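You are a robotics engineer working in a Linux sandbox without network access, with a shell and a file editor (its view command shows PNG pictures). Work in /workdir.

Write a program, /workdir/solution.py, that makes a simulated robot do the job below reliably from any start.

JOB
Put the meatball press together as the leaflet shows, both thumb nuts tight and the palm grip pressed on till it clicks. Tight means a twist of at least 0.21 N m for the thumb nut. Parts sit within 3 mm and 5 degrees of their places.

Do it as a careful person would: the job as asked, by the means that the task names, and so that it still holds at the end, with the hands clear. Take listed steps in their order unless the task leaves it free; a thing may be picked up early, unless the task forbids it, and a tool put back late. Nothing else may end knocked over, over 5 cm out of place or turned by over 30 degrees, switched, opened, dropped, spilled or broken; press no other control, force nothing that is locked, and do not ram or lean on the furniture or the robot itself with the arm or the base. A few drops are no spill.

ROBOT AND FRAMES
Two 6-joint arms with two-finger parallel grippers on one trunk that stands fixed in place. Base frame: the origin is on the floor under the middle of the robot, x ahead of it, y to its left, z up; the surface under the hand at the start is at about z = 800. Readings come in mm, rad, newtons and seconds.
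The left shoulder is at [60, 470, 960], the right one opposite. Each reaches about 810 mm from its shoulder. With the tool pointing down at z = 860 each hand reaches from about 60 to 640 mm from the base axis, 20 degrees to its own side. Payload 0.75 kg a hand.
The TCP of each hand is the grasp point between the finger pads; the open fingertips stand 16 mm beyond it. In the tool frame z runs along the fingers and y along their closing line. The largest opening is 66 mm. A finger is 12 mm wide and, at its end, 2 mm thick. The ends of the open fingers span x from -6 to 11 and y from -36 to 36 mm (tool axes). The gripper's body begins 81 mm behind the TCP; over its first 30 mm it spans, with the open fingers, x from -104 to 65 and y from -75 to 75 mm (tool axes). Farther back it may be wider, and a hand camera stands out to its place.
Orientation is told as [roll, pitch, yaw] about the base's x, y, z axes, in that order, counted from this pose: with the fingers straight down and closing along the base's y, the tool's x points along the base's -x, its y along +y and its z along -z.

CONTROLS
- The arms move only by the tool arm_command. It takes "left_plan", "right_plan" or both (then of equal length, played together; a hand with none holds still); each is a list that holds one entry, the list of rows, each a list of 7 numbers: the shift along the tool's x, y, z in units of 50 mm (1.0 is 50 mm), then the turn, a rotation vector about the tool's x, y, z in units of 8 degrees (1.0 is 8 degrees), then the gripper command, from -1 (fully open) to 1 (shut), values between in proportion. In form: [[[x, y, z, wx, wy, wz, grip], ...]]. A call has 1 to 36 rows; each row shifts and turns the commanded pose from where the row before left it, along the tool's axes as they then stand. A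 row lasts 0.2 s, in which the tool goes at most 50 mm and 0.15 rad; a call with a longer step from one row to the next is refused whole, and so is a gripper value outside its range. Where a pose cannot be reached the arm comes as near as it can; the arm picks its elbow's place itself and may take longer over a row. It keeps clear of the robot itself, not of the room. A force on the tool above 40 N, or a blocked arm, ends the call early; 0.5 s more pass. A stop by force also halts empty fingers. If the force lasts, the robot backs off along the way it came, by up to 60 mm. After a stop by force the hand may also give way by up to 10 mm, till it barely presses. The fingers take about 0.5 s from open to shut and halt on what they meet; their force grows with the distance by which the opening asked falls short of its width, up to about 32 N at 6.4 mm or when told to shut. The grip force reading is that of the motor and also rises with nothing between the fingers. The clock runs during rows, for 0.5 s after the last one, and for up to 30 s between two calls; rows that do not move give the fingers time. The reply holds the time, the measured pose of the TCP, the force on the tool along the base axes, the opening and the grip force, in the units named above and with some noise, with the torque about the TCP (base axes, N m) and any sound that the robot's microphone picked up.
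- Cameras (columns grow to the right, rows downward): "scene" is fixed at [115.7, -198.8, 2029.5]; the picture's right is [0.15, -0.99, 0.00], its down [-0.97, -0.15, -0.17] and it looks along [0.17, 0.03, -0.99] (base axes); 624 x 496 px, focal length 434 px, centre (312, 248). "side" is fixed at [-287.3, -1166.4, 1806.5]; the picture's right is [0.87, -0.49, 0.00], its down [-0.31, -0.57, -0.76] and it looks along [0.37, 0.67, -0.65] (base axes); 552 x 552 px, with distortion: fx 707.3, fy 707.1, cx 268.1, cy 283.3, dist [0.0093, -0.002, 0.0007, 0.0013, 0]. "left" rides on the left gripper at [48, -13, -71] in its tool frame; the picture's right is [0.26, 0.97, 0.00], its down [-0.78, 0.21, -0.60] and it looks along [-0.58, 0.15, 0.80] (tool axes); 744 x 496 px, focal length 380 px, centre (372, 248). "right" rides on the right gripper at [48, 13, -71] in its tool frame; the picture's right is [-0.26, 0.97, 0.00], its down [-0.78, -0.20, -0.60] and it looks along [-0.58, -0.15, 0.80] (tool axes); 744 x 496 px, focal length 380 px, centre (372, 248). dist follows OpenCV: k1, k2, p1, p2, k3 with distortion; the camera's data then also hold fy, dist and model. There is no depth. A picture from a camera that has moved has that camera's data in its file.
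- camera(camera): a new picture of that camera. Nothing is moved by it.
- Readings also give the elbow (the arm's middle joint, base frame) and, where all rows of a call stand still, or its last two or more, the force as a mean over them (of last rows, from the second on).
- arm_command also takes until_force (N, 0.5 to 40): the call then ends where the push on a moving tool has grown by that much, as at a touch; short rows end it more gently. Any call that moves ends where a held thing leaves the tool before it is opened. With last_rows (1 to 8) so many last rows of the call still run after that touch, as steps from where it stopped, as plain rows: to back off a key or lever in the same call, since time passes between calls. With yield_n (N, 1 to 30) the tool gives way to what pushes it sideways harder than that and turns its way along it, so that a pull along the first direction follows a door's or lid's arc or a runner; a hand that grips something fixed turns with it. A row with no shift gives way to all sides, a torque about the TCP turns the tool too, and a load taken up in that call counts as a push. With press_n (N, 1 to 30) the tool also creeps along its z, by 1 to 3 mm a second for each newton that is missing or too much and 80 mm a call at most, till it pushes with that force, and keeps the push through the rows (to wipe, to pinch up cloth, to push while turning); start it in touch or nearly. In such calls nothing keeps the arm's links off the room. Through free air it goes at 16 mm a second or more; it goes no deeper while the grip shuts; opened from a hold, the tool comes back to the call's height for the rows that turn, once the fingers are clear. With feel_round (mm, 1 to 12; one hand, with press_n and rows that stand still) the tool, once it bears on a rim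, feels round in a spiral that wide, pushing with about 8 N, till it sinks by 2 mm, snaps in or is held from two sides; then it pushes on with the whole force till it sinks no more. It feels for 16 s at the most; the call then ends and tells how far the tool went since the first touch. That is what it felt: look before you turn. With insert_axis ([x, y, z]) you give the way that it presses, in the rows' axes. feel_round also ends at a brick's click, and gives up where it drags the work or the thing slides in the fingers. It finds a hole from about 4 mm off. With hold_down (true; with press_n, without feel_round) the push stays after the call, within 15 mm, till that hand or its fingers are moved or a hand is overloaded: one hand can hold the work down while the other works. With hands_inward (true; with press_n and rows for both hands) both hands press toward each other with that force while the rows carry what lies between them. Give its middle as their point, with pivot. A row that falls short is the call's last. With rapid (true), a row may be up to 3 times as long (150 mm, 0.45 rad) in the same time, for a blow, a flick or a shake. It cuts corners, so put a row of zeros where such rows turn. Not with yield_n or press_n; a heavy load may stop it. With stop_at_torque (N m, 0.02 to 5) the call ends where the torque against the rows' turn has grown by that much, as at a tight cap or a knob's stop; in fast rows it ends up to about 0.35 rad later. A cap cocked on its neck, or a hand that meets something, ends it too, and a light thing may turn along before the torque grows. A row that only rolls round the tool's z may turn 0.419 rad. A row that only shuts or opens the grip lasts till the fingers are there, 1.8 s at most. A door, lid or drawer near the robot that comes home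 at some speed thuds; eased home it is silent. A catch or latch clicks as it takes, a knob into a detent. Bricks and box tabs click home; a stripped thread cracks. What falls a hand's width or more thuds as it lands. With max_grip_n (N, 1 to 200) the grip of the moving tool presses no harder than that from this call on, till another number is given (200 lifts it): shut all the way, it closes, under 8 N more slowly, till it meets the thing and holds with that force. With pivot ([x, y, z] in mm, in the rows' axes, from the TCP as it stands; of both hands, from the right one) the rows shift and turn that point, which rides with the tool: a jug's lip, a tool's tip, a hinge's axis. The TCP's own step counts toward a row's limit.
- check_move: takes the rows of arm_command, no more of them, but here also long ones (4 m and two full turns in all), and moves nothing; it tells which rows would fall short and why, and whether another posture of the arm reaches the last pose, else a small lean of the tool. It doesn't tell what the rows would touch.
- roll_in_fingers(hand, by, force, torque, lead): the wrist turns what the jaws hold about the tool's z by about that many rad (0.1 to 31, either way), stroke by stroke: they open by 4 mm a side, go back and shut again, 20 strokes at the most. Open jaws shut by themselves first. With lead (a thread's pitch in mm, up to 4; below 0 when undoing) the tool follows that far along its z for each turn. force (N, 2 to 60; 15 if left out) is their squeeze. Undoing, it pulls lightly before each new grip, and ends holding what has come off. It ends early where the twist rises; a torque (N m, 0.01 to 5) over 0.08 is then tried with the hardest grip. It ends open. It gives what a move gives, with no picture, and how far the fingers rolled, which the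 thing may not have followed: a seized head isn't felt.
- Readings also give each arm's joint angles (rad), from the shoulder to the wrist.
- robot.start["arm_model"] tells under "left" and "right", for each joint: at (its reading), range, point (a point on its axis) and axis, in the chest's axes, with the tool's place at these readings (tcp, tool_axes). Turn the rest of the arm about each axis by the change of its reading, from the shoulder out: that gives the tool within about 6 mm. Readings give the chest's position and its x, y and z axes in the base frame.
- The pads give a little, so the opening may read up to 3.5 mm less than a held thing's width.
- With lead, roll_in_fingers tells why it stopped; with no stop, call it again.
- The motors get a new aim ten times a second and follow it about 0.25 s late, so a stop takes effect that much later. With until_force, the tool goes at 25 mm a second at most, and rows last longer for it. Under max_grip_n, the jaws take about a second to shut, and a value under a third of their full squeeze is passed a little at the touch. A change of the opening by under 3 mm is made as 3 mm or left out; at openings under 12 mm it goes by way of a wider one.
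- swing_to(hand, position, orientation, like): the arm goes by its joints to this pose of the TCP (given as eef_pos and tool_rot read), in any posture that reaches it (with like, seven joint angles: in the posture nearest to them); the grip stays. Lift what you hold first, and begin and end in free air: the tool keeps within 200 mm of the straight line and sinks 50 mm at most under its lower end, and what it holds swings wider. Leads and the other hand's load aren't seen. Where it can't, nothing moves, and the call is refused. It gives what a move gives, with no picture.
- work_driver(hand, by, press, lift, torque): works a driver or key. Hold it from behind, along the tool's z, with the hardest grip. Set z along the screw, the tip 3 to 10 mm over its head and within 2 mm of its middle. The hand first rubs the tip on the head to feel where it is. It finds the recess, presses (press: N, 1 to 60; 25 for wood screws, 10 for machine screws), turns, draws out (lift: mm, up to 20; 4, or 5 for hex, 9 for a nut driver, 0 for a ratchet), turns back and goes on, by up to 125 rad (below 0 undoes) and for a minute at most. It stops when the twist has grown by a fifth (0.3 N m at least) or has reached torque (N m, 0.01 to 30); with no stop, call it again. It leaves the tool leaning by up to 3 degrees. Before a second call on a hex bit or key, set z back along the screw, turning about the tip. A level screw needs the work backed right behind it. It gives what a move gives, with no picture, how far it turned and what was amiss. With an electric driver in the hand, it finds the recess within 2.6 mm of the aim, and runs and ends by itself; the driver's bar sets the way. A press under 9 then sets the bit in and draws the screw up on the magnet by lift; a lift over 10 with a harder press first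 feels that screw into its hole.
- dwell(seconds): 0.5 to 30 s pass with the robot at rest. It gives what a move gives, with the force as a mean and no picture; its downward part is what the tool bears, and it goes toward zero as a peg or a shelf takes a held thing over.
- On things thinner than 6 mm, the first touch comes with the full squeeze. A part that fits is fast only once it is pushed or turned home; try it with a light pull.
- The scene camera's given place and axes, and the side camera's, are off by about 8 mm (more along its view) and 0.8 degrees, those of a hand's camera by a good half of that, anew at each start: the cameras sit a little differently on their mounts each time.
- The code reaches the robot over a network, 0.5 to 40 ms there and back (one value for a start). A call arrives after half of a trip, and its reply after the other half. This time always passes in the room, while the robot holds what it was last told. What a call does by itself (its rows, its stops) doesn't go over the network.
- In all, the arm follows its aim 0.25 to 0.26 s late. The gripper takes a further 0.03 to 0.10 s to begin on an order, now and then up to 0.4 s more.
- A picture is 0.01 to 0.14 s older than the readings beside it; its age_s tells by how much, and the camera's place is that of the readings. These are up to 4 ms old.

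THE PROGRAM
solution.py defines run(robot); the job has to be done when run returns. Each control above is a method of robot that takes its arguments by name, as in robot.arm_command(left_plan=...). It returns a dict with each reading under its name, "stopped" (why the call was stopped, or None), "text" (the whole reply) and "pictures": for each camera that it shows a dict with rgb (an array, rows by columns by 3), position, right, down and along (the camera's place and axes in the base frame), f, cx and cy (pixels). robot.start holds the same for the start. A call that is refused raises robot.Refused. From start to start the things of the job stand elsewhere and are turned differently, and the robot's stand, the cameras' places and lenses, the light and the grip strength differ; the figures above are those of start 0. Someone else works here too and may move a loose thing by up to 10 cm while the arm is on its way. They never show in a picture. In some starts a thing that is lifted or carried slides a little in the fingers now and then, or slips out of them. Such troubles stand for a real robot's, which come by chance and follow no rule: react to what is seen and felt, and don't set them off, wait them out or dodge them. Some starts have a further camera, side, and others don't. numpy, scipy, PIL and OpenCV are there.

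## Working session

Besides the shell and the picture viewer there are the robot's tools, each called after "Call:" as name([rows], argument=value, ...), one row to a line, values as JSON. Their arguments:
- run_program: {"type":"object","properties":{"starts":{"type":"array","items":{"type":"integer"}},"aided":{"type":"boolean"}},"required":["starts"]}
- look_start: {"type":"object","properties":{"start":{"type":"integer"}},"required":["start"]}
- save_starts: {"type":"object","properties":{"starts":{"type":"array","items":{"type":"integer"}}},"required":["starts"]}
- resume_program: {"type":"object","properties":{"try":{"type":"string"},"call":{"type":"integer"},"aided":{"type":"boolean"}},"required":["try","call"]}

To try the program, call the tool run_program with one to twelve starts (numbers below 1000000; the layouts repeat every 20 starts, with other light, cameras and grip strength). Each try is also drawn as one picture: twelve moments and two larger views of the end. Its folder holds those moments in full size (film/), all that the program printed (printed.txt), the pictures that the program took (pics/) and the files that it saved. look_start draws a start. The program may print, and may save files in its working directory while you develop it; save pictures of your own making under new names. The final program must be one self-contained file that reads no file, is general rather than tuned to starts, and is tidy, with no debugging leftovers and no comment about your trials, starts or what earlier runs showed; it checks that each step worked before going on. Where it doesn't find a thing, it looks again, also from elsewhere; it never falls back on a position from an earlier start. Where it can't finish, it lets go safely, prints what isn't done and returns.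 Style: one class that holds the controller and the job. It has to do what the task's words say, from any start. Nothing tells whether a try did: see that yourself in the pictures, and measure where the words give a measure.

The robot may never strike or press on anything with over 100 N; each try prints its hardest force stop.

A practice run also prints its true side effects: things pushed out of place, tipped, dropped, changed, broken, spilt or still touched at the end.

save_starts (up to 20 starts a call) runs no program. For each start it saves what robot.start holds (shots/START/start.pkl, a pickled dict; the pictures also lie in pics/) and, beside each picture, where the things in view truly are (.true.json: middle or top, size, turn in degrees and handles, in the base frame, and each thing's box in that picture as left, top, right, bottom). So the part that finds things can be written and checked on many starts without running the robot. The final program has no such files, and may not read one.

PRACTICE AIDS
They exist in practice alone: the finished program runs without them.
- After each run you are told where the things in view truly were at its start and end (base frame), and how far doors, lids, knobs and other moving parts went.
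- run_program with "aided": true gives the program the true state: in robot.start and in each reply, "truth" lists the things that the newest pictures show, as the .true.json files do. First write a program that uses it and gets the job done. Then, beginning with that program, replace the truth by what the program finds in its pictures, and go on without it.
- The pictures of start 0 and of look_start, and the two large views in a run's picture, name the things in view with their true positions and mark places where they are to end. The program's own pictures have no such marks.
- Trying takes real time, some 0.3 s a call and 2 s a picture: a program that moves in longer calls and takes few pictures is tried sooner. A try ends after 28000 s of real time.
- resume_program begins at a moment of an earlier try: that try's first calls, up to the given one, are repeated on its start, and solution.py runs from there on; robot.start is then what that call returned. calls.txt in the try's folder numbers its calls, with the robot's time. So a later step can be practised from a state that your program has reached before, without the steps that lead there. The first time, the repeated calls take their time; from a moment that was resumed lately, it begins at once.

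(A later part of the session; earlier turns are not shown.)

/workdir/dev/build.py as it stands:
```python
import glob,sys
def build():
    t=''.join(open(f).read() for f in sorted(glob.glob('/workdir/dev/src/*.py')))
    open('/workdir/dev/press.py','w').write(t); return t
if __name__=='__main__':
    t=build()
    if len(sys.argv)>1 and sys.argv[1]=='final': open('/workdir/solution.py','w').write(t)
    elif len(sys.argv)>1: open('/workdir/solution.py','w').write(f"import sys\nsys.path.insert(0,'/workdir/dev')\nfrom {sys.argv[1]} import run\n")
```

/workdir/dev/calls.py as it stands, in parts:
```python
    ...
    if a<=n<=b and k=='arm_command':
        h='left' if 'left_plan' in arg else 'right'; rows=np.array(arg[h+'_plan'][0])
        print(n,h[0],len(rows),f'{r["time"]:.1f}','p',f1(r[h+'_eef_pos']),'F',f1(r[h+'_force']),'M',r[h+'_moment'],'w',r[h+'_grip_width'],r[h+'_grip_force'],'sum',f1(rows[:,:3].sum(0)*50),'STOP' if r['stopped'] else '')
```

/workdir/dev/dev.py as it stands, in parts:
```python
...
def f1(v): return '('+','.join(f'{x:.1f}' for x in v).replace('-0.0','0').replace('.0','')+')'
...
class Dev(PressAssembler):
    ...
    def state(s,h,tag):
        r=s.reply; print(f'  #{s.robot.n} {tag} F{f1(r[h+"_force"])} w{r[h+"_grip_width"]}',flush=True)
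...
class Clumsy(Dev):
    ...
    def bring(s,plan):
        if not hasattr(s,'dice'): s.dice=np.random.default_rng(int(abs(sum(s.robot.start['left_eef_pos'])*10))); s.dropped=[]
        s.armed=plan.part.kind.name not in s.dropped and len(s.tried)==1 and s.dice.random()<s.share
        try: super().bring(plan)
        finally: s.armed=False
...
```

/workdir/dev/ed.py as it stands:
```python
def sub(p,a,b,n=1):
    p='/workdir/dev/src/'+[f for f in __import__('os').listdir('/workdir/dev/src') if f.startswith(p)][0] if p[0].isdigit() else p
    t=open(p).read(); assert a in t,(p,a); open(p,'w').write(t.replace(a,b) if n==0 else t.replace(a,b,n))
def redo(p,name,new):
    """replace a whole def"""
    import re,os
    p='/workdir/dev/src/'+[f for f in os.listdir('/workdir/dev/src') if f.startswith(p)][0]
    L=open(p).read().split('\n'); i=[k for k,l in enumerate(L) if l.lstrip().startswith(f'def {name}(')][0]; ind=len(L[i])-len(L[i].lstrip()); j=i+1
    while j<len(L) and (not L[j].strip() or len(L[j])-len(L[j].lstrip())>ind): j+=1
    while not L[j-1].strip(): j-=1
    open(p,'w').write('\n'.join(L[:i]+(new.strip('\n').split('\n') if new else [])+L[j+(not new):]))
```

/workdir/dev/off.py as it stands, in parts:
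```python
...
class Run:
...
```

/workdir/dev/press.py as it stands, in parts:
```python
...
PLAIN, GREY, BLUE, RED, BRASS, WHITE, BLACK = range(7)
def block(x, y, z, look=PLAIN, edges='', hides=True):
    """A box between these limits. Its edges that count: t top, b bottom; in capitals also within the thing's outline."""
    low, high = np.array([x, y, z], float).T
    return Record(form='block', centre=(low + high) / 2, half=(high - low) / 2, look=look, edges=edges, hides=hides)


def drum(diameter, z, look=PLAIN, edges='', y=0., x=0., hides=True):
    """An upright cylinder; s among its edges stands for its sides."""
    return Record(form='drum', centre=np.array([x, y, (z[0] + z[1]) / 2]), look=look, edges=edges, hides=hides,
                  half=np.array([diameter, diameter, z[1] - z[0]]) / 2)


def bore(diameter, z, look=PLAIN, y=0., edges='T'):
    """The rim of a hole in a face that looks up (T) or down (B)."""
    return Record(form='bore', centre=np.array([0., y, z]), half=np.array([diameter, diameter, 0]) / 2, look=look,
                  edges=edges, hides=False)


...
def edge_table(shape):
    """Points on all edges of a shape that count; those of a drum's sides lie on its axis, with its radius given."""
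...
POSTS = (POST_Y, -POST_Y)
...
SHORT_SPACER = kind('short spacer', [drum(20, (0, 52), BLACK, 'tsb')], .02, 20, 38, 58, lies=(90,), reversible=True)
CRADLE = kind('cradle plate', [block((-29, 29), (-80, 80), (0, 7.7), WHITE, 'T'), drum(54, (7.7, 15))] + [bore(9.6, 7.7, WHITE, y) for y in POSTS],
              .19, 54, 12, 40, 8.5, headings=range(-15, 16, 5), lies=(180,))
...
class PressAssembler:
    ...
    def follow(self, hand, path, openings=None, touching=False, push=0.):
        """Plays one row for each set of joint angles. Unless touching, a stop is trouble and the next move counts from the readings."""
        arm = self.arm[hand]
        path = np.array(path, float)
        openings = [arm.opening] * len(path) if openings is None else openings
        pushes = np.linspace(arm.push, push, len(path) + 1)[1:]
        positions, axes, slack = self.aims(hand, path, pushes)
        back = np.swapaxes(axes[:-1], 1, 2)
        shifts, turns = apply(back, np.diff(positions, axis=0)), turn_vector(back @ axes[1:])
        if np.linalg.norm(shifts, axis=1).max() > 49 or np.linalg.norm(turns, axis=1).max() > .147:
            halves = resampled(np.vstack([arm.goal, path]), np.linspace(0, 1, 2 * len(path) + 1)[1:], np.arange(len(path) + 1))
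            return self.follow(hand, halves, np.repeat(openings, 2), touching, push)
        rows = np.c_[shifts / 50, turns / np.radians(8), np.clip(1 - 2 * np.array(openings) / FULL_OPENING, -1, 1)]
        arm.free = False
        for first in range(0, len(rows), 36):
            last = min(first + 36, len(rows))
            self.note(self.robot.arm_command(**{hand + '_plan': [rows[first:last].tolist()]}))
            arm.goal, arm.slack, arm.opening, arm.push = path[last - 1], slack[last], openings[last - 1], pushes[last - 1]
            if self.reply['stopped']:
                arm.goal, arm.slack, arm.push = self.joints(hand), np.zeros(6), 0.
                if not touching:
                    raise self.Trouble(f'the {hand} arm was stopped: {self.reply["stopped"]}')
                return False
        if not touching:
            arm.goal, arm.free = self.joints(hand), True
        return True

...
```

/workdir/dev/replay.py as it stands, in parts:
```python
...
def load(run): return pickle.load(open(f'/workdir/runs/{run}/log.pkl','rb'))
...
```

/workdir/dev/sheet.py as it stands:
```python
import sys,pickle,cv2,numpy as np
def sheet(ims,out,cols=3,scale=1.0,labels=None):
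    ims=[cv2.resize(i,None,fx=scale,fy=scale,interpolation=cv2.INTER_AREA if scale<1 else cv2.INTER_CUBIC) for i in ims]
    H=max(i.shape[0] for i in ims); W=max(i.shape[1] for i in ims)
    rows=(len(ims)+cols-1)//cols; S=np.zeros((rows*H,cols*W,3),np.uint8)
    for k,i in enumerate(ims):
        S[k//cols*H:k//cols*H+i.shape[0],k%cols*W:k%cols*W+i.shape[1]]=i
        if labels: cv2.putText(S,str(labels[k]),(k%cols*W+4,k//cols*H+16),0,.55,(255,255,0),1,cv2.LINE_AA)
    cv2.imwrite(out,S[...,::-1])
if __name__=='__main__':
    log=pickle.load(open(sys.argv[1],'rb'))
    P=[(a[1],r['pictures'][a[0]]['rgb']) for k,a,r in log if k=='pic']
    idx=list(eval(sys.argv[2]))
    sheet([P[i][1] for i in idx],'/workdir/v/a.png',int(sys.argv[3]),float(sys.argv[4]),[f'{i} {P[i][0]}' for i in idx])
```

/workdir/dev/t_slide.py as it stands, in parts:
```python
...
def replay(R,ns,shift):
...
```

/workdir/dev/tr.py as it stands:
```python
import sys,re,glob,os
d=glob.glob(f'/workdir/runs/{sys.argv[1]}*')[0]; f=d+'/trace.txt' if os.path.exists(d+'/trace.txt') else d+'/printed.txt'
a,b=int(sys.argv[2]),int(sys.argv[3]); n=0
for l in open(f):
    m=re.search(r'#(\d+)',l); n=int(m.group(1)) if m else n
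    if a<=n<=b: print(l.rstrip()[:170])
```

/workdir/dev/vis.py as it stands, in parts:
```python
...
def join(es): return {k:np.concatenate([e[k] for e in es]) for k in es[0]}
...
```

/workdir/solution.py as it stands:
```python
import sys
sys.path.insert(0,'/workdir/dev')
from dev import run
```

Call:
run_program(starts=[2,11,17,18,19,7], aided=true)

```text
start 2: the program ran to its end; ended at 2287 s after 1477 calls; force stops 0; side effects: none; picture: runs/032_start2/film.png
truly, at the start (base frame, mm): catch cup middle [520.0, 296.0, 827.0], turned -32.0 degrees; cradle plate middle [561.0, 63.0, 818.0], turned 79.0 degrees; brass die middle [515.0, -183.0, 822.0], turned 116.0 degrees; seal ring middle [498.0, -273.0, 819.0], turned -90.0 degrees; press barrel middle [508.0, -396.0, 838.0], turned 98.0 degrees; press plunger middle [398.0, -188.0, 863.0], turned -90.0 degrees; bridge bar middle [434.0, 167.0, 822.0], turned -90.0 degrees; short spacer middle [367.0, 15.0, 835.0], turned -104.0 degrees; long spacer middle [438.0, 330.0, 848.0], turned -78.0 degrees; short spacer middle [477.0, 232.0, 835.0], turned 159.0 degrees; long spacer middle [384.0, 138.0, 848.0], turned 155.0 degrees; thumb nut middle [332.0, -275.0, 810.0], turned 38.0 degrees; thumb nut middle [417.0, -300.0, 816.0], turned -4.0 degrees; palm grip middle [441.0, -384.0, 825.0], turned -89.0 degrees; press base middle [448.0, -38.0, 902.0], turned -90.0 degrees; draining board middle [448.0, -38.0, 812.0], turned -90.0 degrees
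truly, at the end (base frame, mm): catch cup middle [446.0, -39.0, 847.0], turned -107.0 degrees; cradle plate middle [448.0, -37.0, 888.0], turned 91.0 degrees; brass die middle [448.0, -36.0, 902.0], turned 52.0 degrees; seal ring middle [448.0, -36.0, 906.0], turned 150.0 degrees; press barrel middle [448.0, -36.0, 938.0], turned -171.0 degrees; press plunger middle [448.0, -37.0, 970.0], turned 26.0 degrees; bridge bar middle [447.0, -38.0, 973.0], turned -88.0 degrees; short spacer middle [446.0, 23.0, 855.0], turned -108.0 degrees; long spacer middle [448.0, -101.0, 928.0], turned -161.0 degrees; short spacer middle [449.0, -101.0, 855.0], turned 66.0 degrees; long spacer middle [446.0, 23.0, 928.0], turned 90.0 degrees; thumb nut middle [449.0, -100.0, 985.0], turned 69.0 degrees; thumb nut middle [446.0, 24.0, 985.0], turned 95.0 degrees; palm grip middle [448.0, -37.0, 1026.0], turned 27.0 degrees; meatball press leaflet middle [474.0, -664.0, 933.0], turned -90.0 degrees
truly, parts that move: power key slides from 0 (shut) to 1 (open) mm: -0 at the start, -0 to -0 on the way, -0 at the end; tare key slides from 0 (shut) to 1 (open) mm: -0 at the start, -0 to -0 on the way, -0 at the end
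SLID #593 long spacer by 1 turn 1
SLID #637 long spacer by 1 turn 2
Trouble: the left arm was stopped: stopped in row 7 (left hand): the held thing left the tool; the commanded pose is now
FOUND bridge bar 0.74 at(-12.7,205.7,12.6) e(1.3,-0.3,-0.4) t0/0
The press is put together.
end #1477 real 4781

start 11: the program ran to its end; ended at 2320 s after 1462 calls; force stops 0; side effects: none; picture: runs/032_start11/film.png
truly, at the start (base frame, mm): catch cup middle [448.0, 358.0, 827.0], turned -90.0 degrees; cradle plate middle [460.0, 217.0, 824.0], turned -90.0 degrees; brass die middle [375.0, -220.0, 822.0], turned 56.0 degrees; seal ring middle [448.0, -223.0, 819.0], turned -90.0 degrees; press barrel middle [450.0, -349.0, 838.0], turned -150.0 degrees; press plunger middle [390.0, -153.0, 863.0], turned 0.0 degrees; bridge bar middle [384.0, 217.0, 822.0], turned -90.0 degrees; short spacer middle [280.0, 140.0, 826.0], turned -97.0 degrees; long spacer middle [374.0, 330.0, 848.0], turned -23.0 degrees; short spacer middle [315.0, 193.0, 835.0], turned -176.0 degrees; long spacer middle [309.0, 331.0, 848.0], turned -113.0 degrees; thumb nut middle [518.0, -40.0, 807.0], turned -153.0 degrees; thumb nut middle [315.0, -267.0, 816.0], turned 3.0 degrees; palm grip middle [348.0, -336.0, 825.0], turned -90.0 degrees; press base middle [398.0, 12.0, 902.0], turned -90.0 degrees; draining board middle [398.0, 12.0, 812.0], turned -90.0 degrees
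truly, at the end (base frame, mm): catch cup middle [398.0, 11.0, 847.0], turned 23.0 degrees; cradle plate middle [398.0, 12.0, 888.0], turned -90.0 degrees; brass die middle [399.0, 13.0, 902.0], turned -73.0 degrees; seal ring middle [399.0, 13.0, 906.0], turned -115.0 degrees; press barrel middle [399.0, 13.0, 938.0], turned -37.0 degrees; press plunger middle [400.0, 12.0, 970.0], turned -50.0 degrees; bridge bar middle [399.0, 11.0, 973.0], turned 89.0 degrees; short spacer middle [399.0, -51.0, 855.0], turned 157.0 degrees; long spacer middle [398.0, 74.0, 928.0], turned -23.0 degrees; short spacer middle [400.0, 74.0, 855.0], turned -154.0 degrees; long spacer middle [399.0, -51.0, 928.0], turned -2.0 degrees; thumb nut middle [399.0, 74.0, 985.0], turned 92.0 degrees; thumb nut middle [399.0, -50.0, 985.0], turned -121.0 degrees; palm grip middle [400.0, 12.0, 1026.0], turned 44.0 degrees; meatball press leaflet middle [388.0, -618.0, 933.0], turned -89.0 degrees
truly, parts that move: light key slides from 0 (shut) to 1 (open) mm: -0 at the start, -0 to -0 on the way, -0 at the end
Trouble: the right arm was stopped: stopped in row 5 (right hand): the held thing left the tool; the commanded pose is n
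FOUND barrel 0.45 at(58.2,-340.7,28.4) e(0.2,-0.7,-0.6) t1/0
Trouble: the left arm was stopped: stopped in row 6 (left hand): the held thing left the tool; the commanded pose is now
FOUND bridge bar 0.66 at(-14.2,204.8,12) e(-0.2,-0.2,-1) t0/0
Trouble: the thumb nut is not in the fingers
FOUND thumb nut 0.38 at(122.2,-57.2,-0.8) e(0.2,-0.2,1.2) t1/0
Trouble: the thumb nut is not in the fingers
FOUND thumb nut 0.32 at(124.5,-60.4,-1.9) e(0.5,0.6,0.1) t1/0
Trouble: the thumb nut has to be laid down anew
SLID #1410 palm grip by 5 turn 3
The press is put together.
end #1462 real 4573

start 17: the program ran to its end; ended at 1976 s after 1254 calls; force stops 0; side effects: none; picture: runs/032_start17/film.png
truly, at the start (base frame, mm): catch cup middle [398.0, 358.0, 827.0], turned -90.0 degrees; cradle plate middle [410.0, 217.0, 824.0], turned -90.0 degrees; brass die middle [398.0, -138.0, 822.0], turned -90.0 degrees; seal ring middle [398.0, -223.0, 819.0], turned -90.0 degrees; press barrel middle [399.0, -334.0, 838.0], turned 79.0 degrees; press plunger middle [304.0, -156.0, 863.0], turned -171.0 degrees; bridge bar middle [334.0, 217.0, 822.0], turned -90.0 degrees; short spacer middle [229.0, 147.0, 826.0], turned 112.0 degrees; long spacer middle [292.0, 159.0, 848.0], turned -36.0 degrees; short spacer middle [439.0, 102.0, 835.0], turned -167.0 degrees; long spacer middle [435.0, 40.0, 848.0], turned -163.0 degrees; thumb nut middle [439.0, -49.0, 816.0], turned -58.0 degrees; thumb nut middle [329.0, -229.0, 816.0], turned 157.0 degrees; palm grip middle [288.0, -309.0, 825.0], turned -145.0 degrees; press base middle [348.0, 12.0, 902.0], turned -90.0 degrees; draining board middle [348.0, 12.0, 812.0], turned -90.0 degrees
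truly, at the end (base frame, mm): catch cup middle [348.0, 11.0, 847.0], turned -171.0 degrees; cradle plate middle [348.0, 11.0, 888.0], turned -90.0 degrees; brass die middle [348.0, 12.0, 902.0], turned 145.0 degrees; seal ring middle [349.0, 12.0, 906.0], turned 51.0 degrees; press barrel middle [349.0, 12.0, 938.0], turned 161.0 degrees; press plunger middle [349.0, 12.0, 970.0], turned -166.0 degrees; bridge bar middle [349.0, 11.0, 973.0], turned -90.0 degrees; short spacer middle [348.0, -50.0, 855.0], turned 149.0 degrees; long spacer middle [348.0, -50.0, 928.0], turned -43.0 degrees; short spacer middle [350.0, 74.0, 855.0], turned -46.0 degrees; long spacer middle [350.0, 74.0, 928.0], turned -44.0 degrees; thumb nut middle [348.0, -50.0, 985.0], turned -116.0 degrees; thumb nut middle [349.0, 74.0, 985.0], turned -122.0 degrees; palm grip middle [349.0, 12.0, 1026.0], turned -22.0 degrees; meatball press leaflet middle [358.0, -611.0, 933.0], turned -91.0 degrees; black meatball middle [537.0, 399.0, 815.0], turned -148.0 degrees
truly, parts that move: power key slides from 0 (shut) to 1 (open) mm: -0 at the start, -0 to -0 on the way, -0 at the end
SLID #402 barrel by 1 turn 2
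SLID #494 long spacer by 2 turn 1
The press is put together.
end #1254 real 4345

start 18: the program ran to its end; ended at 2036 s after 1249 calls; force stops 0; side effects: none; picture: runs/032_start18/film.png
truly, at the start (base frame, mm): catch cup middle [427.0, 364.0, 827.0], turned 86.0 degrees; cradle plate middle [460.0, 217.0, 824.0], turned -90.0 degrees; brass die middle [448.0, -138.0, 822.0], turned -90.0 degrees; seal ring middle [448.0, -223.0, 819.0], turned -90.0 degrees; press barrel middle [429.0, -312.0, 838.0], turned 167.0 degrees; press plunger middle [341.0, -123.0, 863.0], turned 127.0 degrees; bridge bar middle [384.0, 217.0, 822.0], turned -90.0 degrees; short spacer middle [308.0, 60.0, 835.0], turned 109.0 degrees; long spacer middle [516.0, 170.0, 839.0], turned 169.0 degrees; short spacer middle [308.0, 148.0, 835.0], turned -122.0 degrees; long spacer middle [497.0, 412.0, 839.0], turned 115.0 degrees; thumb nut middle [316.0, -236.0, 816.0], turned -172.0 degrees; thumb nut middle [281.0, -150.0, 810.0], turned 76.0 degrees; palm grip middle [321.0, -318.0, 825.0], turned -173.0 degrees; press base middle [398.0, 12.0, 902.0], turned -90.0 degrees; draining board middle [398.0, 12.0, 812.0], turned -90.0 degrees
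truly, at the end (base frame, mm): catch cup middle [397.0, 12.0, 847.0], turned 6.0 degrees; cradle plate middle [398.0, 12.0, 888.0], turned -90.0 degrees; brass die middle [399.0, 12.0, 902.0], turned 146.0 degrees; seal ring middle [399.0, 12.0, 906.0], turned -120.0 degrees; press barrel middle [398.0, 13.0, 938.0], turned -143.0 degrees; press plunger middle [399.0, 12.0, 970.0], turned 137.0 degrees; bridge bar middle [399.0, 11.0, 973.0], turned -90.0 degrees; short spacer middle [398.0, -50.0, 855.0], turned 101.0 degrees; long spacer middle [398.0, -51.0, 928.0], turned -126.0 degrees; short spacer middle [399.0, 74.0, 855.0], turned 75.0 degrees; long spacer middle [398.0, 73.0, 928.0], turned 7.0 degrees; thumb nut middle [399.0, 74.0, 985.0], turned -66.0 degrees; thumb nut middle [398.0, -50.0, 985.0], turned -100.0 degrees; palm grip middle [399.0, 12.0, 1026.0], turned -78.0 degrees; meatball press leaflet middle [394.0, -613.0, 933.0], turned -94.0 degrees
truly, parts that move: power key slides from 0 (shut) to 1 (open) mm: -0 at the start, -0 to -0 on the way, -0 at the end
Trouble: the barrel is not where it was
FOUND barrel 0.49 at(-4.7,-271.7,29.1) e(0.3,0.3,0.1) t1/0
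The press is put together.
end #1249 real 4248

start 19: the program ran to its end; ended at 2042 s after 1290 calls; force stops 0; side effects: none; picture: runs/032_start19/film.png
truly, at the start (base frame, mm): catch cup middle [548.0, 308.0, 827.0], turned -90.0 degrees; cradle plate middle [560.0, 167.0, 824.0], turned -90.0 degrees; brass die middle [506.0, -189.0, 822.0], turned 99.0 degrees; seal ring middle [548.0, -273.0, 819.0], turned -90.0 degrees; press barrel middle [565.0, -337.0, 838.0], turned 0.0 degrees; press plunger middle [448.0, -188.0, 863.0], turned -90.0 degrees; bridge bar middle [484.0, 167.0, 822.0], turned -90.0 degrees; short spacer middle [483.0, 281.0, 835.0], turned -61.0 degrees; long spacer middle [410.0, 49.0, 848.0], turned -67.0 degrees; short spacer middle [428.0, 242.0, 835.0], turned -115.0 degrees; long spacer middle [423.0, 291.0, 848.0], turned -69.0 degrees; thumb nut middle [456.0, -322.0, 816.0], turned 15.0 degrees; thumb nut middle [407.0, -133.0, 816.0], turned -25.0 degrees; palm grip middle [409.0, -398.0, 825.0], turned 52.0 degrees; press base middle [498.0, -38.0, 902.0], turned -90.0 degrees; draining board middle [498.0, -38.0, 812.0], turned -90.0 degrees
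truly, at the end (base frame, mm): catch cup middle [498.0, -38.0, 847.0], turned 0.0 degrees; cradle plate middle [499.0, -39.0, 888.0], turned -90.0 degrees; brass die middle [500.0, -38.0, 902.0], turned -4.0 degrees; seal ring middle [500.0, -39.0, 906.0], turned -17.0 degrees; press barrel middle [500.0, -38.0, 938.0], turned 65.0 degrees; press plunger middle [501.0, -38.0, 970.0], turned -12.0 degrees; bridge bar middle [499.0, -39.0, 973.0], turned -90.0 degrees; short spacer middle [499.0, 24.0, 855.0], turned -35.0 degrees; long spacer middle [498.0, -101.0, 928.0], turned -54.0 degrees; short spacer middle [498.0, -100.0, 855.0], turned 169.0 degrees; long spacer middle [498.0, 23.0, 928.0], turned 27.0 degrees; thumb nut middle [499.0, -100.0, 985.0], turned 64.0 degrees; thumb nut middle [499.0, 24.0, 985.0], turned -24.0 degrees; palm grip middle [501.0, -38.0, 1026.0], turned -171.0 degrees
SLID #89 catch cup by 1 turn 2
SLID #246 cradle plate by 13 turn 11
SLID #252 cradle plate by 14 turn 11
The press is put together.
end #1290 real 4379

start 7: the program ran to its end; ended at 1981 s after 1255 calls; force stops 0; side effects: none; picture: runs/032_start7/film.png
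truly, at the start (base frame, mm): catch cup middle [398.0, 308.0, 827.0], turned -90.0 degrees; cradle plate middle [410.0, 167.0, 824.0], turned -90.0 degrees; brass die middle [425.0, -186.0, 822.0], turned 23.0 degrees; seal ring middle [398.0, -273.0, 819.0], turned -90.0 degrees; press barrel middle [379.0, -348.0, 838.0], turned -148.0 degrees; press plunger middle [278.0, -163.0, 863.0], turned 65.0 degrees; bridge bar middle [334.0, 167.0, 822.0], turned -90.0 degrees; short spacer middle [334.0, -182.0, 835.0], turned -72.0 degrees; long spacer middle [231.0, 104.0, 839.0], turned -102.0 degrees; short spacer middle [330.0, 333.0, 835.0], turned 45.0 degrees; long spacer middle [344.0, 275.0, 848.0], turned 59.0 degrees; thumb nut middle [232.0, 0.0, 810.0], turned -105.0 degrees; thumb nut middle [261.0, -311.0, 816.0], turned -123.0 degrees; palm grip middle [298.0, -386.0, 825.0], turned -90.0 degrees; press base middle [348.0, -38.0, 902.0], turned -90.0 degrees; draining board middle [348.0, -38.0, 812.0], turned -90.0 degrees
truly, at the end (base frame, mm): catch cup middle [348.0, -39.0, 847.0], turned 39.0 degrees; cradle plate middle [349.0, -39.0, 888.0], turned -90.0 degrees; brass die middle [349.0, -38.0, 902.0], turned -106.0 degrees; seal ring middle [349.0, -38.0, 906.0], turned -175.0 degrees; press barrel middle [350.0, -38.0, 938.0], turned -59.0 degrees; press plunger middle [350.0, -37.0, 970.0], turned 35.0 degrees; bridge bar middle [350.0, -38.0, 973.0], turned -90.0 degrees; long spacer middle [349.0, 24.0, 928.0], turned -111.0 degrees; short spacer middle [349.0, -101.0, 855.0], turned 153.0 degrees; long spacer middle [349.0, -101.0, 928.0], turned 1.0 degrees; thumb nut middle [349.0, 23.0, 985.0], turned -56.0 degrees; thumb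 nut middle [349.0, -101.0, 985.0], turned -14.0 degrees; palm grip middle [350.0, -37.0, 1026.0], turned 45.0 degrees; meatball press leaflet middle [351.0, -658.0, 933.0], turned -89.0 degrees; zip bag of flour middle [543.0, -380.0, 828.0], turned -76.0 degrees; black meatball middle [539.0, 379.0, 814.0], turned 145.0 degrees
SLID #333 seal ring by 6 turn 6
SLID #339 seal ring by 2 turn 5
The press is put together.
end #1255 real 4240
```

```bash
cd /workdir/dev; export OPENBLAS_NUM_THREADS=1; python3 tr.py 032_start19 228 275 | cut -c1-150; echo; python3 tr.py 032_start7 305 362 | cut -c1-150; echo; grep -n -A32 '== thumb nut' ../runs/032_start11/trace.txt | cut -c1-150 | sed -n '/Trouble: the thumb nut is not/,+32p' | head -40
```

```text
  #231 r B34/68/s0 74/45/s0 at(0.2,-61.7,46) e(1.2,0.3,0) t0/0
  #233 l B36/37/s4 76/44/s1 at(-0.3,-62.3,46.1) e(0.7,-0.3,0.1) t0/0
== cradle plate left (-10,55,0) y0 cost 9.8 #233 t365 real 802
  #237 l B64/4/s1! 82/104/s2 at(61.3,204.8,15.6) e(-0.7,-0.2,0.6) t0/0
  #241 l B- 60/66/s3 at(61.1,204.8,15.7) e(-0.9,-0.2,0.7) t0/0
  #246 l B-
  SLID #246 cradle plate by 13 turn 11
      held 57/71/s0 at(47.3,207.3,47.1) e(-12.7,2.3,-2.9) t12/1
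  #250 r B41/87/s1
  #252 l B26/2/s1!
  SLID #252 cradle plate by 14 turn 11
      held 53/59/s1 at(14.6,0.7,236.4) e(-0.4,0.7,0.4) t13/13
  #255 r B43/84/s0
  #257 l B36/16/s3
      held 45/51/s1 at(-0.1,-1,199.5) e(-0.1,0,0.5) t0/0
  #260 wiggle 0 to 179: 181.1 F(-6.4,7.6,-2.2) w54.1
  #262 r B44/79/s0
  #264 l B42/19/s2
      held 42/47/s1 at(0.4,-1.1,188.4) e(-0.6,-0.1,0.4) t1/1
  #274 wiggle 0 to 160: 167.5 F(-3.2,4.1,5.1) w54.1
  #275 wiggle 2 to 160: 157.4 F(-0.7,1,-3.2) w54.1

  #305 r B50/36/s3
      held 53/58/s1 at(-0.3,-1.1,104.8) e(-0.3,-0.1,0.8) t0/0
  #307 wiggle 0 to 79: 81.0 F(-1.6,1.1,6.4) w38.2
  #309 l B57/88/s1
  #311 r B51/31/s2
      held 50/44/s0 at(0.9,0,94) e(-0.1,0,0) t0/0
  #311 release at 80.5 F(-1.7,0.7,5.5) w38.2
  #316 l B52/101/s0 33/28/s2 at(1,0.2,94) e(0,0.2,1) t0/0
  #318 r B46/40/s1 55/69/s1 at(0.9,0,94) e(-0.1,0,1) t0/0
== seal ring right (80,20,0) y0 cost 3.7 #318 t487 real 1056
  #322 r B55/15/s1 67/60/s1 at(50.1,-235.1,10.7) e(0.1,-0.1,0.7) t0/0
  #327 r B7/2/s0! 68/23/s3 at(50,-235.1,10.7) e(0,-0.1,0.7) t0/0
  #333 r B47/46/s1 brass die:4/1/s0!
  SLID #333 seal ring by 6 turn 6
      held 44/28/s5 at(48.6,-231.3,54.7) e(-0.4,0.7,-1.3) t11/11
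  #337 l B38/48/s2
  #339 r B43/44/s1
  SLID #339 seal ring by 2 turn 5
      held 50/31/s2 at(2.4,1,138.8) e(0.4,0,0.8) t6/6
  #348 l B41/42/s1
  #350 r B44/32/s0
      held 46/30/s2 at(0.5,0.3,112.1) e(0.5,0.3,0.1) t1/1
  #353 l B43/44/s1
  #355 r B45/33/s1
      held 45/29/s3 at(0.9,0.5,113.2) e(-0.1,-0.5,0.2) t1/1
  #359 l B40/41/s2
  #361 r B44/29/s1
      held 46/30/s4 at(1,-0.2,109.4) e(0,-0.2,-0.6) t1/1

314-Trouble: the thumb nut is not in the fingers
315-  #836 r B91/72/s1
316-  #839 r B57/51/s3
317-  #842 r B95/49/s0
318-  FOUND thumb nut 0.38 at(122.2,-57.2,-0.8) e(0.2,-0.2,1.2) t1/0
319-  missing [] real 2509
320:== thumb nut right (80,50,0) y62 cost 33.8 #842 t1280 real 2519
321-  #845 r B54/21/s4 52/58/s1 at(122,-57.4,-1.3) e(0,-0.4,0.7) t1/0
322-  #849 r B24/4/s1! 49/51/s1 at(122.1,-57.2,-1.3) e(0.1,-0.2,0.7) t0/0
323-Trouble: the thumb nut is not in the fingers
324-  #858 r B92/72/s1
325-  #861 r B63/41/s2
326-  #864 r B93/51/s0
327-  FOUND thumb nut 0.32 at(124.5,-60.4,-1.9) e(0.5,0.6,0.1) t1/0
328-  missing [] real 2595
329:== thumb nut right (30,20,0) y62 cost 14.7 #864 t1335 real 2598
330-  #867 r B- 44/46/s0 at(124.3,-60.8,-1.8) e(0.3,0.2,0.2) t1/0
331-  #872 r B- 41/44/s1 at(124.2,-61,-1.6) e(0.2,0,0.4) t1/0
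332-Trouble: the thumb nut has to be laid down anew
333-  #882 r B69/26/s1
334-      held 47/38/s0 at(-18.1,-158.4,47.2) e(-0.1,-0.4,1.2) t0/0
335:== thumb nut right (110,35,0) y62 cost 7.4 #887 t1386 real 2662
336-  #890 r B76/46/s1 49/55/s1 at(-21.1,-159,7.6) e(-0.1,0,0.6) t0/0
337-  #894 r B78/33/s3 50/56/s3 at(-21.1,-159,7.3) e(-0.1,0,0.3) t0/0
338-  #900 r B81/45/s3
339-      held 56/46/s0 at(-22.8,-158.9,51.7) e(0.2,0.1,0.7) t1/0
340-  #904 l B33/6/s1!
341-  #906 r B42/11/s1
342-      held 46/37/s1 at(-0.7,62.6,218.7) e(0.3,0.6,0.7) t1/1
343-  #909 l B33/3/s0!
344-  #911 r B35/3/s0!
345-      held 49/39/s2 at(-0.4,63,197.4) e(0.6,0,0.4) t0/1
346-  #915 wiggle 0 to 179: 182.9 F(10.7,15.3,2.4) w29.0
```

```bash
cd /workdir/runs; for s in 2 11 17 18 19 7; do echo "-- $s"; awk '/^== tighten/{if(l)print l; l=""} /^    #/{l=$0} /HEARD/{print} END{print l}' 032_start$s/trace.txt | cut -c1-140; done
```

```text
-- 2
    #1161 27 21 6 56 (169.0, 95.0) 169.3
    #1407 19 14 17 27 31 42 (169.0, 69.0) 169.3
  #1467 HEARD  snap
    #1423 18 42 (169.0, 95.0) 169.3
-- 11
    #1148 13 10 28 38 44 (169.0, 95.0) 169.3
    #1372 38 19 29 34 40 51 (169.0, -121.0) 169.3
  #1452 HEARD  snap
    #1387 23 39 58 (169.0, 92.0) 169.3
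-- 17
    #976 14 7 25 39 43 (169.0, -122.0) 169.3
    #1181 32 19 31 35 42 47 (169.0, -116.0) 169.3
  #1244 HEARD  snap
    #1194 24 44 (169.0, -122.0) 169.3
-- 18
    #981 17 10 32 34 35 38 (169.0, -67.0) 169.3
    #1179 37 21 58 (169.0, -100.0) 169.3
  #1239 HEARD  snap
    #1192 41 (169.0, -67.0) 169.3
-- 19
    #1014 20 17 26 35 45 (169.0, -24.0) 169.3
    #1212 14 11 25 44 (169.0, 64.0) 169.3
  #1280 HEARD  snap
    #1230 47 41 30 13 37 51 (169.0, -24.0) 169.3
-- 7
    #963 15 11 14 45 (169.0, -56.0) 169.3
    #1189 42 52 (169.0, -14.0) 169.3
  #1245 HEARD  snap
    #1206 37 33 18 23 46 (169.0, -56.0) 169.3
```

```bash
cd /workdir/dev; export OPENBLAS_NUM_THREADS=1; sed -n 309,314p ../runs/032_start11/trace.txt | cut -c1-150; for s in 2 11 17 18 19 7; do grep '^== ' ../runs/032_start$s/trace.txt | grep -v tighten | awk '{for(i=1;i<=NF;i++) if($i=="cost" && $(i+1)>11) print "'$s'",$0}' | cut -c1-70; done; cat t_det2.py; cat t_nut.py | head -30
```

```text
  #815 l B45/8/s0! 46/48/s1 at(0.2,-62.3,184) e(0.2,-0.3,0) t0/0
  #817 r B- 43/48/s2 at(0,-62.2,184) e(0,-0.2,0) t0/0
== thumb nut right (80,45,0) y62 cost 23.4 #817 t1229 real 2440
  #821 r B57/17/s1 50/55/s1 at(119.8,-52.7,-1.2) e(-0.2,-0.7,0.8) t1/0
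  #825 r B30/4/s1! 49/52/s1 at(119.9,-52.5,-1.2) e(-0.1,-0.5,0.8) t1/0
Trouble: the thumb nut is not in the fingers
11 == thumb nut right (80,45,0) y62 cost 23.4 #817 t1229 real 2440
11 == thumb nut right (80,50,0) y62 cost 33.8 #842 t1280 real 2519
11 == thumb nut right (30,20,0) y62 cost 14.7 #864 t1335 real 2598
19 == short spacer left (50,65,0) y-62 cost 12.0 #160 t261 real 602
19 == bridge bar left (-90,60,0) y0 cost 15.1 #627 t931 real 1839
from off import *
import io,contextlib
fallen=int(sys.argv[1])
for run in sys.argv[2:]:
    R=Run(run); n=min(int(f.split('_')[-1][:-4]) for f in glob.glob(R.dir+'/find_*.pkl')); b,e,views=R.find(n); t0=time.time()
    T=[x[3]['truth'] for x in R.log if x[3].get('truth')][0]; tb=[t for t in T if t['name']=='press base'][0]; T=[t for t in T if t['name'] in KINDS]
    with contextlib.redirect_stdout(io.StringIO()): b.find(views,.2,bool(fallen))
    loc=lambda f:(f.pose[0]+f.pose[1]@f.kind.middle-b.base.pose[0])@b.base.pose[1]+[*tb['centre'][:2],809]
    tilt=lambda f:np.degrees(np.arccos(abs(f.pose[1][2,2]) if f.kind.reversible else f.pose[1][2,2])); out=[]
    for k in KINDS.values():
        tr=[t for t in T if KINDS[t['name']] is k]; F=[f for f in FITS if f.kind is k]; s=k.name[:2]+k.name.split()[-1][:2]
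        for t in tr:
            p=min([p for p in b.parts if p.kind is k],key=lambda p:np.linalg.norm(loc(p)-t['centre']),default=None); d=np.linalg.norm(loc(p)-t['centre']) if p else 99
            if d>12: s+=' NONE'; continue
            f=[f for f in F if f.pose is p.pose][0]; s+=f' {f.merit*100:.0f}'+(f'(e{d:.0f})' if d>4 else '')+(f'(t{tilt(p):.0f}/{t["tilt"]})' if abs(tilt(p)-t['tilt'])>8 else '')
            r=[g.evidence/f.evidence for g in F if np.linalg.norm(loc(g)-t['centre'])<12 and abs(tilt(g)-t['tilt'])>40]
            if r and max(r)>.4: s+=f'[{max(r):.1f}]'
        out.append(s+f' x{max([f.merit for f in F if all(np.linalg.norm(loc(f)-t["centre"])>12 for t in tr)],default=0)*100:.0f}')
    print(run[4:],f'{time.time()-t0:.0f}s','|'.join(out),flush=True)
from off import *
run,n=sys.argv[1],int(sys.argv[2])
R=Run(run); b,e,views=R.find(n); T=R.log[0][3].get('truth') or [x[3]['truth'] for x in R.log if x[3].get('truth')][0]
tb=[t for t in T if t['name']=='press base'][0]; ims=[]
for t in [t for t in T if t['name']=='thumb nut']:
    rel=np.array(t['centre'])-[*tb['centre'][:2],809]; print(rel,t['tilt'])
loc=lambda f:(f.pose[0]+f.pose[1]@NUT.middle-b.base.pose[0])@b.base.pose[1]
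lim=e.a[2:] or ((-140,-425),(155,440))
allf=[]
for lean in (0,180):
    poses=b.likely_places(NUT,lean,views,*lim); F=b.candidates(NUT,views,poses); allf+=F
    for f in sorted(F,key=lambda f:-f.merit)[:6]: print(lean,f1(loc(f)),f'merit {f.merit:.2f} count {f.count:.0f} q {f.quality:.2f} s {f.surprise:.0f} tilt {np.degrees(np.arccos(f.pose[1][2,2])):.0f}',b.overlaps(NUT,f.pose))
t=min([t for t in T if t['name']=='thumb nut'],key=lambda t:np.linalg.norm((np.array(t['centre'])-tb['centre'])[:2]-eval(sys.argv[3])))
P=onto(b.base.pose,(np.array(t['centre'])-[*tb['centre'][:2],809],np.eye(3)))[0]
f=min([f for f in allf if f.pose[1][2,2]>0],key=lambda f:np.linalg.norm(f.pose[0]-P))
for v in views:
    c=project(v,P)
    if in_view(v,P,5) and np.linalg.norm(v.eye[0]-P)<520:
        g=align([v],partial(outline,NUT),f.pose,np.diag([.01]*3+[1e-4]*3)**2,b.blockers(),b.rng); k=5
        ims.append(cv2.getRectSubPix(draw(v,[g],k),(330,330),tuple(map(float,c*k))))
sheet(ims,'/workdir/v/a.png',4,1)
```

```bash
cd /workdir/dev; export OPENBLAS_NUM_THREADS=1; cat > t_stat.py <<'E'
"""summary of traces: wiggles needed, in-hand errors, largest forces"""
import sys,glob,re,pickle,numpy as np
for spec in sys.argv[1:]:
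  for d in sorted(glob.glob(f'/workdir/runs/{spec}*')):
    L=open(d+'/trace.txt').read().split('\n'); cur=None; out=[]
    for l in L:
        if l.startswith('== '):
            cur=dict(name=''.join(w[:3] for w in re.split(' (?:left|right|y-?6)',l[3:])[0].split()),w=0,e=0); out.append(cur)
        elif cur and 'wiggle' in l: cur['w']+= 'wiggle 0' not in l
        elif cur and 'held' in l and ' e(' in l: cur['e']=max(cur['e'],np.linalg.norm(eval(l.split(' e')[1].split(' ')[0])))
    log=pickle.load(open(d+'/log.pkl','rb')); F=max((np.linalg.norm(e[3][h+'_force']),e[0]) for e in log if 'left_force' in e[3] for h in ('left','right'))
    print(d.split('/')[-1],f'F{F[0]:.0f}@{F[1]}',' '.join(f"{c['name']}:w{c['w']},e{c['e']:.0f}" for c in out if c['w']>2 or c['e']>3.5))
E
python3 t_stat.py 032
```

```text
032_start11 F38@1452 
032_start17 F28@1244 
032_start18 F21@748 lonspa:w0,e5
032_start19 F33@1280 crapla:w1,e13 bribar:w3,e2
032_start2 F22@753 catcup:w2,e4 lonspa:w0,e4 thunut:w3,e1
032_start7 F23@1245 lonspa:w3,e1
```

```bash
cd /workdir/dev; export OPENBLAS_NUM_THREADS=1; cat > t_cr.py <<'E'
from t_slide import *
import press
def setshape(shape):
    CRADLE.shape=shape; CRADLE.edges=edge_table(shape)
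holes=[bore(9.6,7.7,WHITE,y) for y in POSTS]
V={'T':[block((-29,29),(-80,80),(0,7.7),WHITE,'T'),drum(54,(7.7,15))]+holes,
   'Tb':[block((-29,29),(-80,80),(0,7.7),WHITE,'Tb'),drum(54,(7.7,15))]+holes,
   'TbT':[block((-29,29),(-80,80),(0,7.7),WHITE,'Tb'),drum(54,(7.7,15),WHITE,'T')]+holes}
cases=[]
for run in ['030_start3','030_start5','030_start16']+[f'032_start{i}' for i in (2,11,17,18,19,7)]:
    R=Run(run); prev=None; out=[]
    for n in R.looks:
        if not 100<n<330: continue
        b,e=R.state(n)
        if e.wanted and e.wanted[0].hand and e.wanted[0].kind is CRADLE:
            if prev and n-prev[0]<=2 and prev[1]!=e.hand and len(out[-1])==1: out[-1].append(n)
            else: out.append([n])
            prev=(n,e.hand)
    cases+=[(R,ns) for ns in out]
for name in sys.argv[1:]:
    setshape(V[name])
    for shift in (0,6):
        res=[(R.dir.split('start')[1],ns,*replay(R,ns,shift)) for R,ns in cases]
        E=np.array([r[4] for r in res]); print(name,shift,len(res),f'median {np.median(E):.2f} mean {E.mean():.2f}',*[f'{r[0]}:{r[1]} e{r[4]:.0f}' for r in res if r[4]>3],flush=True)
E
(python3 t_cr.py T TbT > /tmp/c1.txt 2>&1 &); python3 t_cr.py Tb; sleep 150; cat /tmp/c1.txt
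```

```text
Tb 0 50 median 0.82 mean 0.84
Tb 6 50 median 0.83 mean 1.34 17:[242] e7 19:[246] e6 19:[250, 252] e13
T 0 50 median 0.96 mean 1.15 19:[246] e13
T 6 50 median 0.96 mean 1.06 19:[246] e6
TbT 0 50 median 0.90 mean 0.85
```

```bash
cd /workdir/dev; export OPENBLAS_NUM_THREADS=1; sleep 45; cat /tmp/c1.txt | tail -1; python3 - <<'E'
from ed import *
sub('07',"(0, 7.7), WHITE, 'T'), drum(54, (7.7, 15))]","(0, 7.7), WHITE, 'Tb'), drum(54, (7.7, 15), WHITE, 'T')]")
E
python3 build.py; (python3 t_det2.py 0 032_start2 032_start11 032_start17 > /tmp/d1.txt 2>&1 &); python3 t_det2.py 0 032_start18 032_start19 032_start7; sleep 20; cat /tmp/d1.txt; grep -h 'found cradle' ../runs/032*/trace.txt
```

```text
TbT 0 50 median 0.90 mean 0.85
start18 108s cacu 49 x0|shsp 67 62 x29|crpl 61 x14|brdi 47 x20|seri 58 x0|baba 40 x15|plpl 69 x0|losp 48 45 x35|brba 72 x40|thnu 41 43 x12|pagr 72 x18
start19 79s cacu 44 x0|shsp 63 52 x12|crpl 59 x15|brdi 48 x16|seri 66 x0|baba 43 x14|plpl 71 x21|losp 52 55 x0|brba 63 x40|thnu 46 42 x13|pagr 58 x16
start7 63s cacu 47 x11|shsp 78 76 x42|crpl 61 x17|brdi 51 x20|seri 62 x0|baba 52 x15|plpl 71 x13|losp 48 54 x20|brba 67 x30|thnu 42 43 x12|pagr 75 x21
start2 102s cacu 45 x14|shsp 74 69 x21|crpl 66 x19|brdi 48 x24|seri 67 x0|baba 42 x11|plpl 75 x22|losp 54 49 x23|brba 69 x37|thnu 38 45 x20|pagr 75 x14
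start11 84s cacu 49 x18|shsp 71 61 x22|crpl 61 x17|brdi 51 x21|seri 67 x0|baba 40 x13|plpl 72 x0|losp 55 55 x15|brba 63 x30|thnu 32 45 x13|pagr 76 x15
start17 64s cacu 46 x17|shsp 78 49 x10|crpl 66 x22|brdi 53 x22|seri 68 x0|baba 45 x12|plpl 65 x0|losp 46 47 x0|brba 64 x39|thnu 43 44 x16|pagr 74 x21
  found cradle plate 0.73 at(62.9,205.5,15.7) e(0.9,0.5,0.7) t0/0
  found cradle plate 0.78 at(61.9,204.6,16.4) e(-0.1,-0.4,1.4) t0/0
  found cradle plate 0.74 at(64.1,205,15.2) e(2.1,0,0.2) t1/0
  found cradle plate 0.71 at(63.2,205.2,15.7) e(1.2,0.2,0.7) t0/0
  found cradle plate 0.70 at(113.4,101.3,9.7) e(0.4,0.3,0.7) t13/14
  found cradle plate 0.75 at(62.5,206.8,16.5) e(0.5,1.8,1.5) t0/0
```

```bash
cd /workdir/dev; export OPENBLAS_NUM_THREADS=1; tail -1 /tmp/c1.txt; ls ../runs/032_start2/pics | head -8; ls ../runs/032_start2/film; python3 - <<'E'
import cv2,glob
from sheet import sheet
ims=[cv2.imread(sorted(glob.glob(f'/workdir/runs/032_start{s}/pics/*_scene.png'))[-1])[...,::-1].copy() for s in (2,11,17,19)]
sheet(ims,'/workdir/v/a.png',2,1)
E
```

```text
TbT 6 50 median 0.88 mean 1.06 3:[170] e4 19:[246] e6
000_left.json
000_left.png
000_right.json
000_right.png
000_scene.json
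000_scene.png
000_side.json
000_side.png
00_0s.png
01_49s.png
02_137s.png
03_220s.png
04_346s.png
05_531s.png
06_825s.png
07_1021s.png
08_1262s.png
09_1552s.png
10_1913s.png
11_2287s.png
```

View /workdir/v/a.png

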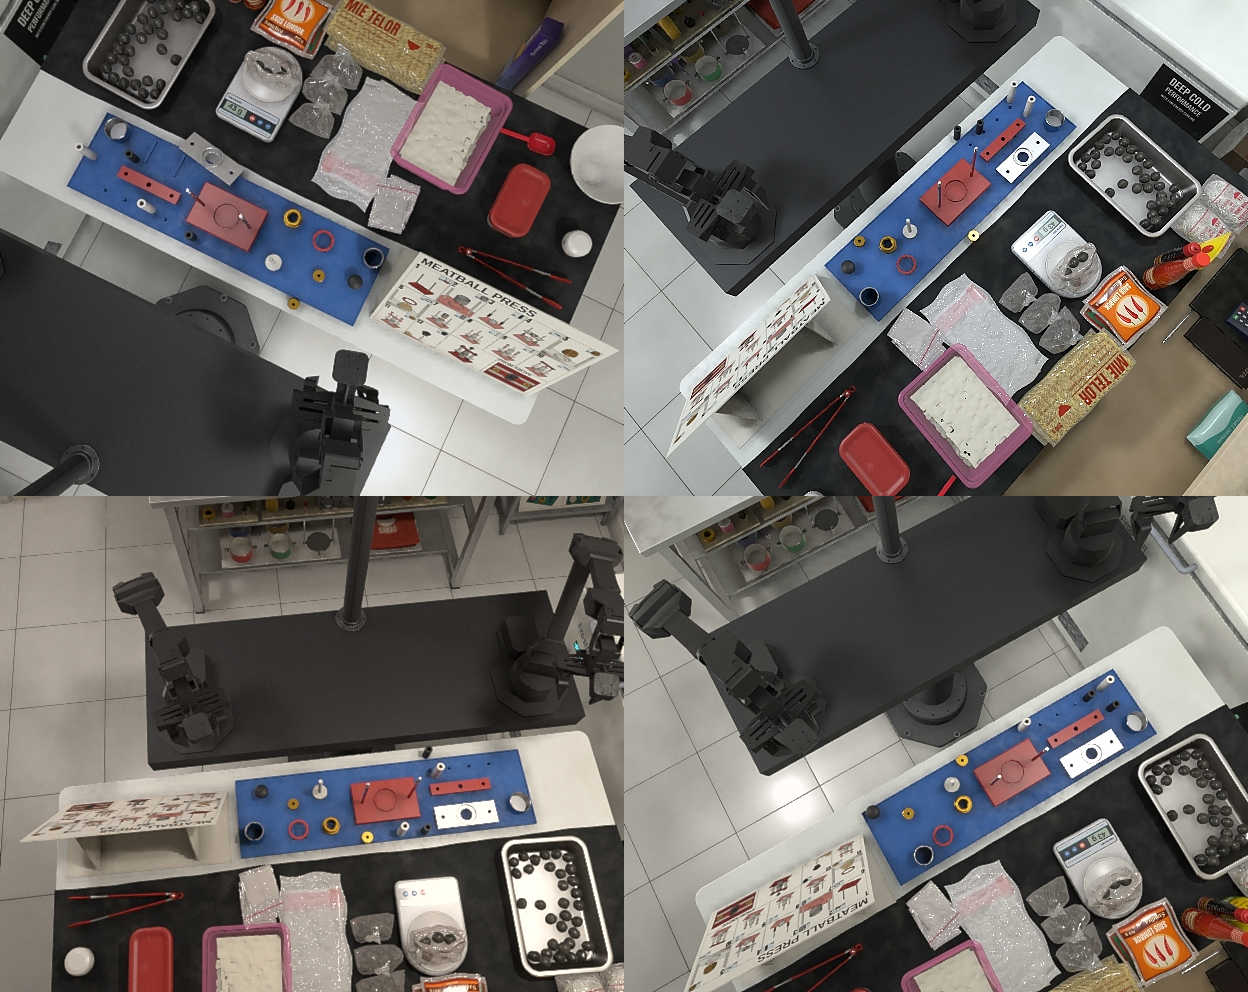

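```bash
cd /workdir/dev; export OPENBLAS_NUM_THREADS=1; cat > t_slips.py <<'E'
import glob,pickle,numpy as np,sys,os
from dev import *
for d in sorted(glob.glob('/workdir/runs/0[2-9]*')):
    if not os.path.exists(d+'/log.pkl') or (len(sys.argv)>1 and d.split('/')[-1]<sys.argv[1]): continue
    try: log=pickle.load(open(d+'/log.pkl','rb'))
    except Exception as e: continue
    for i,e in enumerate(log):
        st=e[3].get('stopped')
        if st and 'left the tool' in st:
            h='left' if 'left_plan' in e[2] else 'right'
            j=i-1
            while j>0 and not (log[j][1]=='arm_command' and h+'_plan' in log[j][2] and log[j][2][h+'_plan'][0][-1][6]>.99 and [x for x in log[:j] if x[1]=='arm_command' and h+'_plan' in x[2]][-1][2][h+'_plan'][0][-1][6]<.99): j-=1
            g=log[j][3]; prev=[x[3] for x in log[:i] if 'time' in x[3]][-1]
            print(d.split('/')[-1],f'#{e[0]} grip#{log[j][0]} w{g[h+"_grip_width"]}/{prev[h+"_grip_width"]} moved',f1(np.subtract(e[3][h+'_eef_pos'],g[h+'_eef_pos'])),f'dt{e[3]["time"]-g["time"]:.0f}',st[11:18],len(e[2][h+'_plan'][0]))
E
python3 t_slips.py
```

```text
Traceback (most recent call last):
  File "/workdir/dev/t_slips.py", line 8, in <module>
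    st=e[3].get('stopped')
       ~^^^
IndexError: tuple index out of range
```

```bash
cd /workdir/dev; export OPENBLAS_NUM_THREADS=1; sed -i 's/    for i,e in enumerate(log):/    if not log or len(log[0])<4: continue\n    for i,e in enumerate(log):/' t_slips.py; python3 t_slips.py; ls /workdir/runs | wc -l; grep -l "left the tool" /workdir/runs/*/calls.txt /workdir/runs/*/printed.txt 2>/dev/null | head -20
```

```text
029_start8 #361 grip#358 w29.7/29.7 moved (163.3,-15,118) dt5 row 10  35
030_start5 #171 grip#170 w55.4/55.4 moved (-0.2,3.1,43.1) dt2 row 7 ( 7
031_start12 #184 grip#142 w17.5/17.5 moved (75.4,-11.8,169.8) dt76 row 5 ( 18
032_start11 #399 grip#395 w46.1/46.3 moved (13.5,33.3,88.7) dt9 row 5 ( 36
032_start11 #667 grip#666 w29.5/29.5 moved (1.2,-0.5,43.6) dt2 row 6 ( 7
032_start2 #717 grip#716 w29.7/29.7 moved (-2.2,0,45.5) dt3 row 7 ( 7
60
/workdir/runs/010_start8/printed.txt
/workdir/runs/013_start8/printed.txt
/workdir/runs/019_start8/printed.txt
/workdir/runs/020_start8/printed.txt
/workdir/runs/029_start8/printed.txt
/workdir/runs/030_start5/printed.txt
/workdir/runs/031_start12/printed.txt
/workdir/runs/032_start11/printed.txt
/workdir/runs/032_start2/printed.txt
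```

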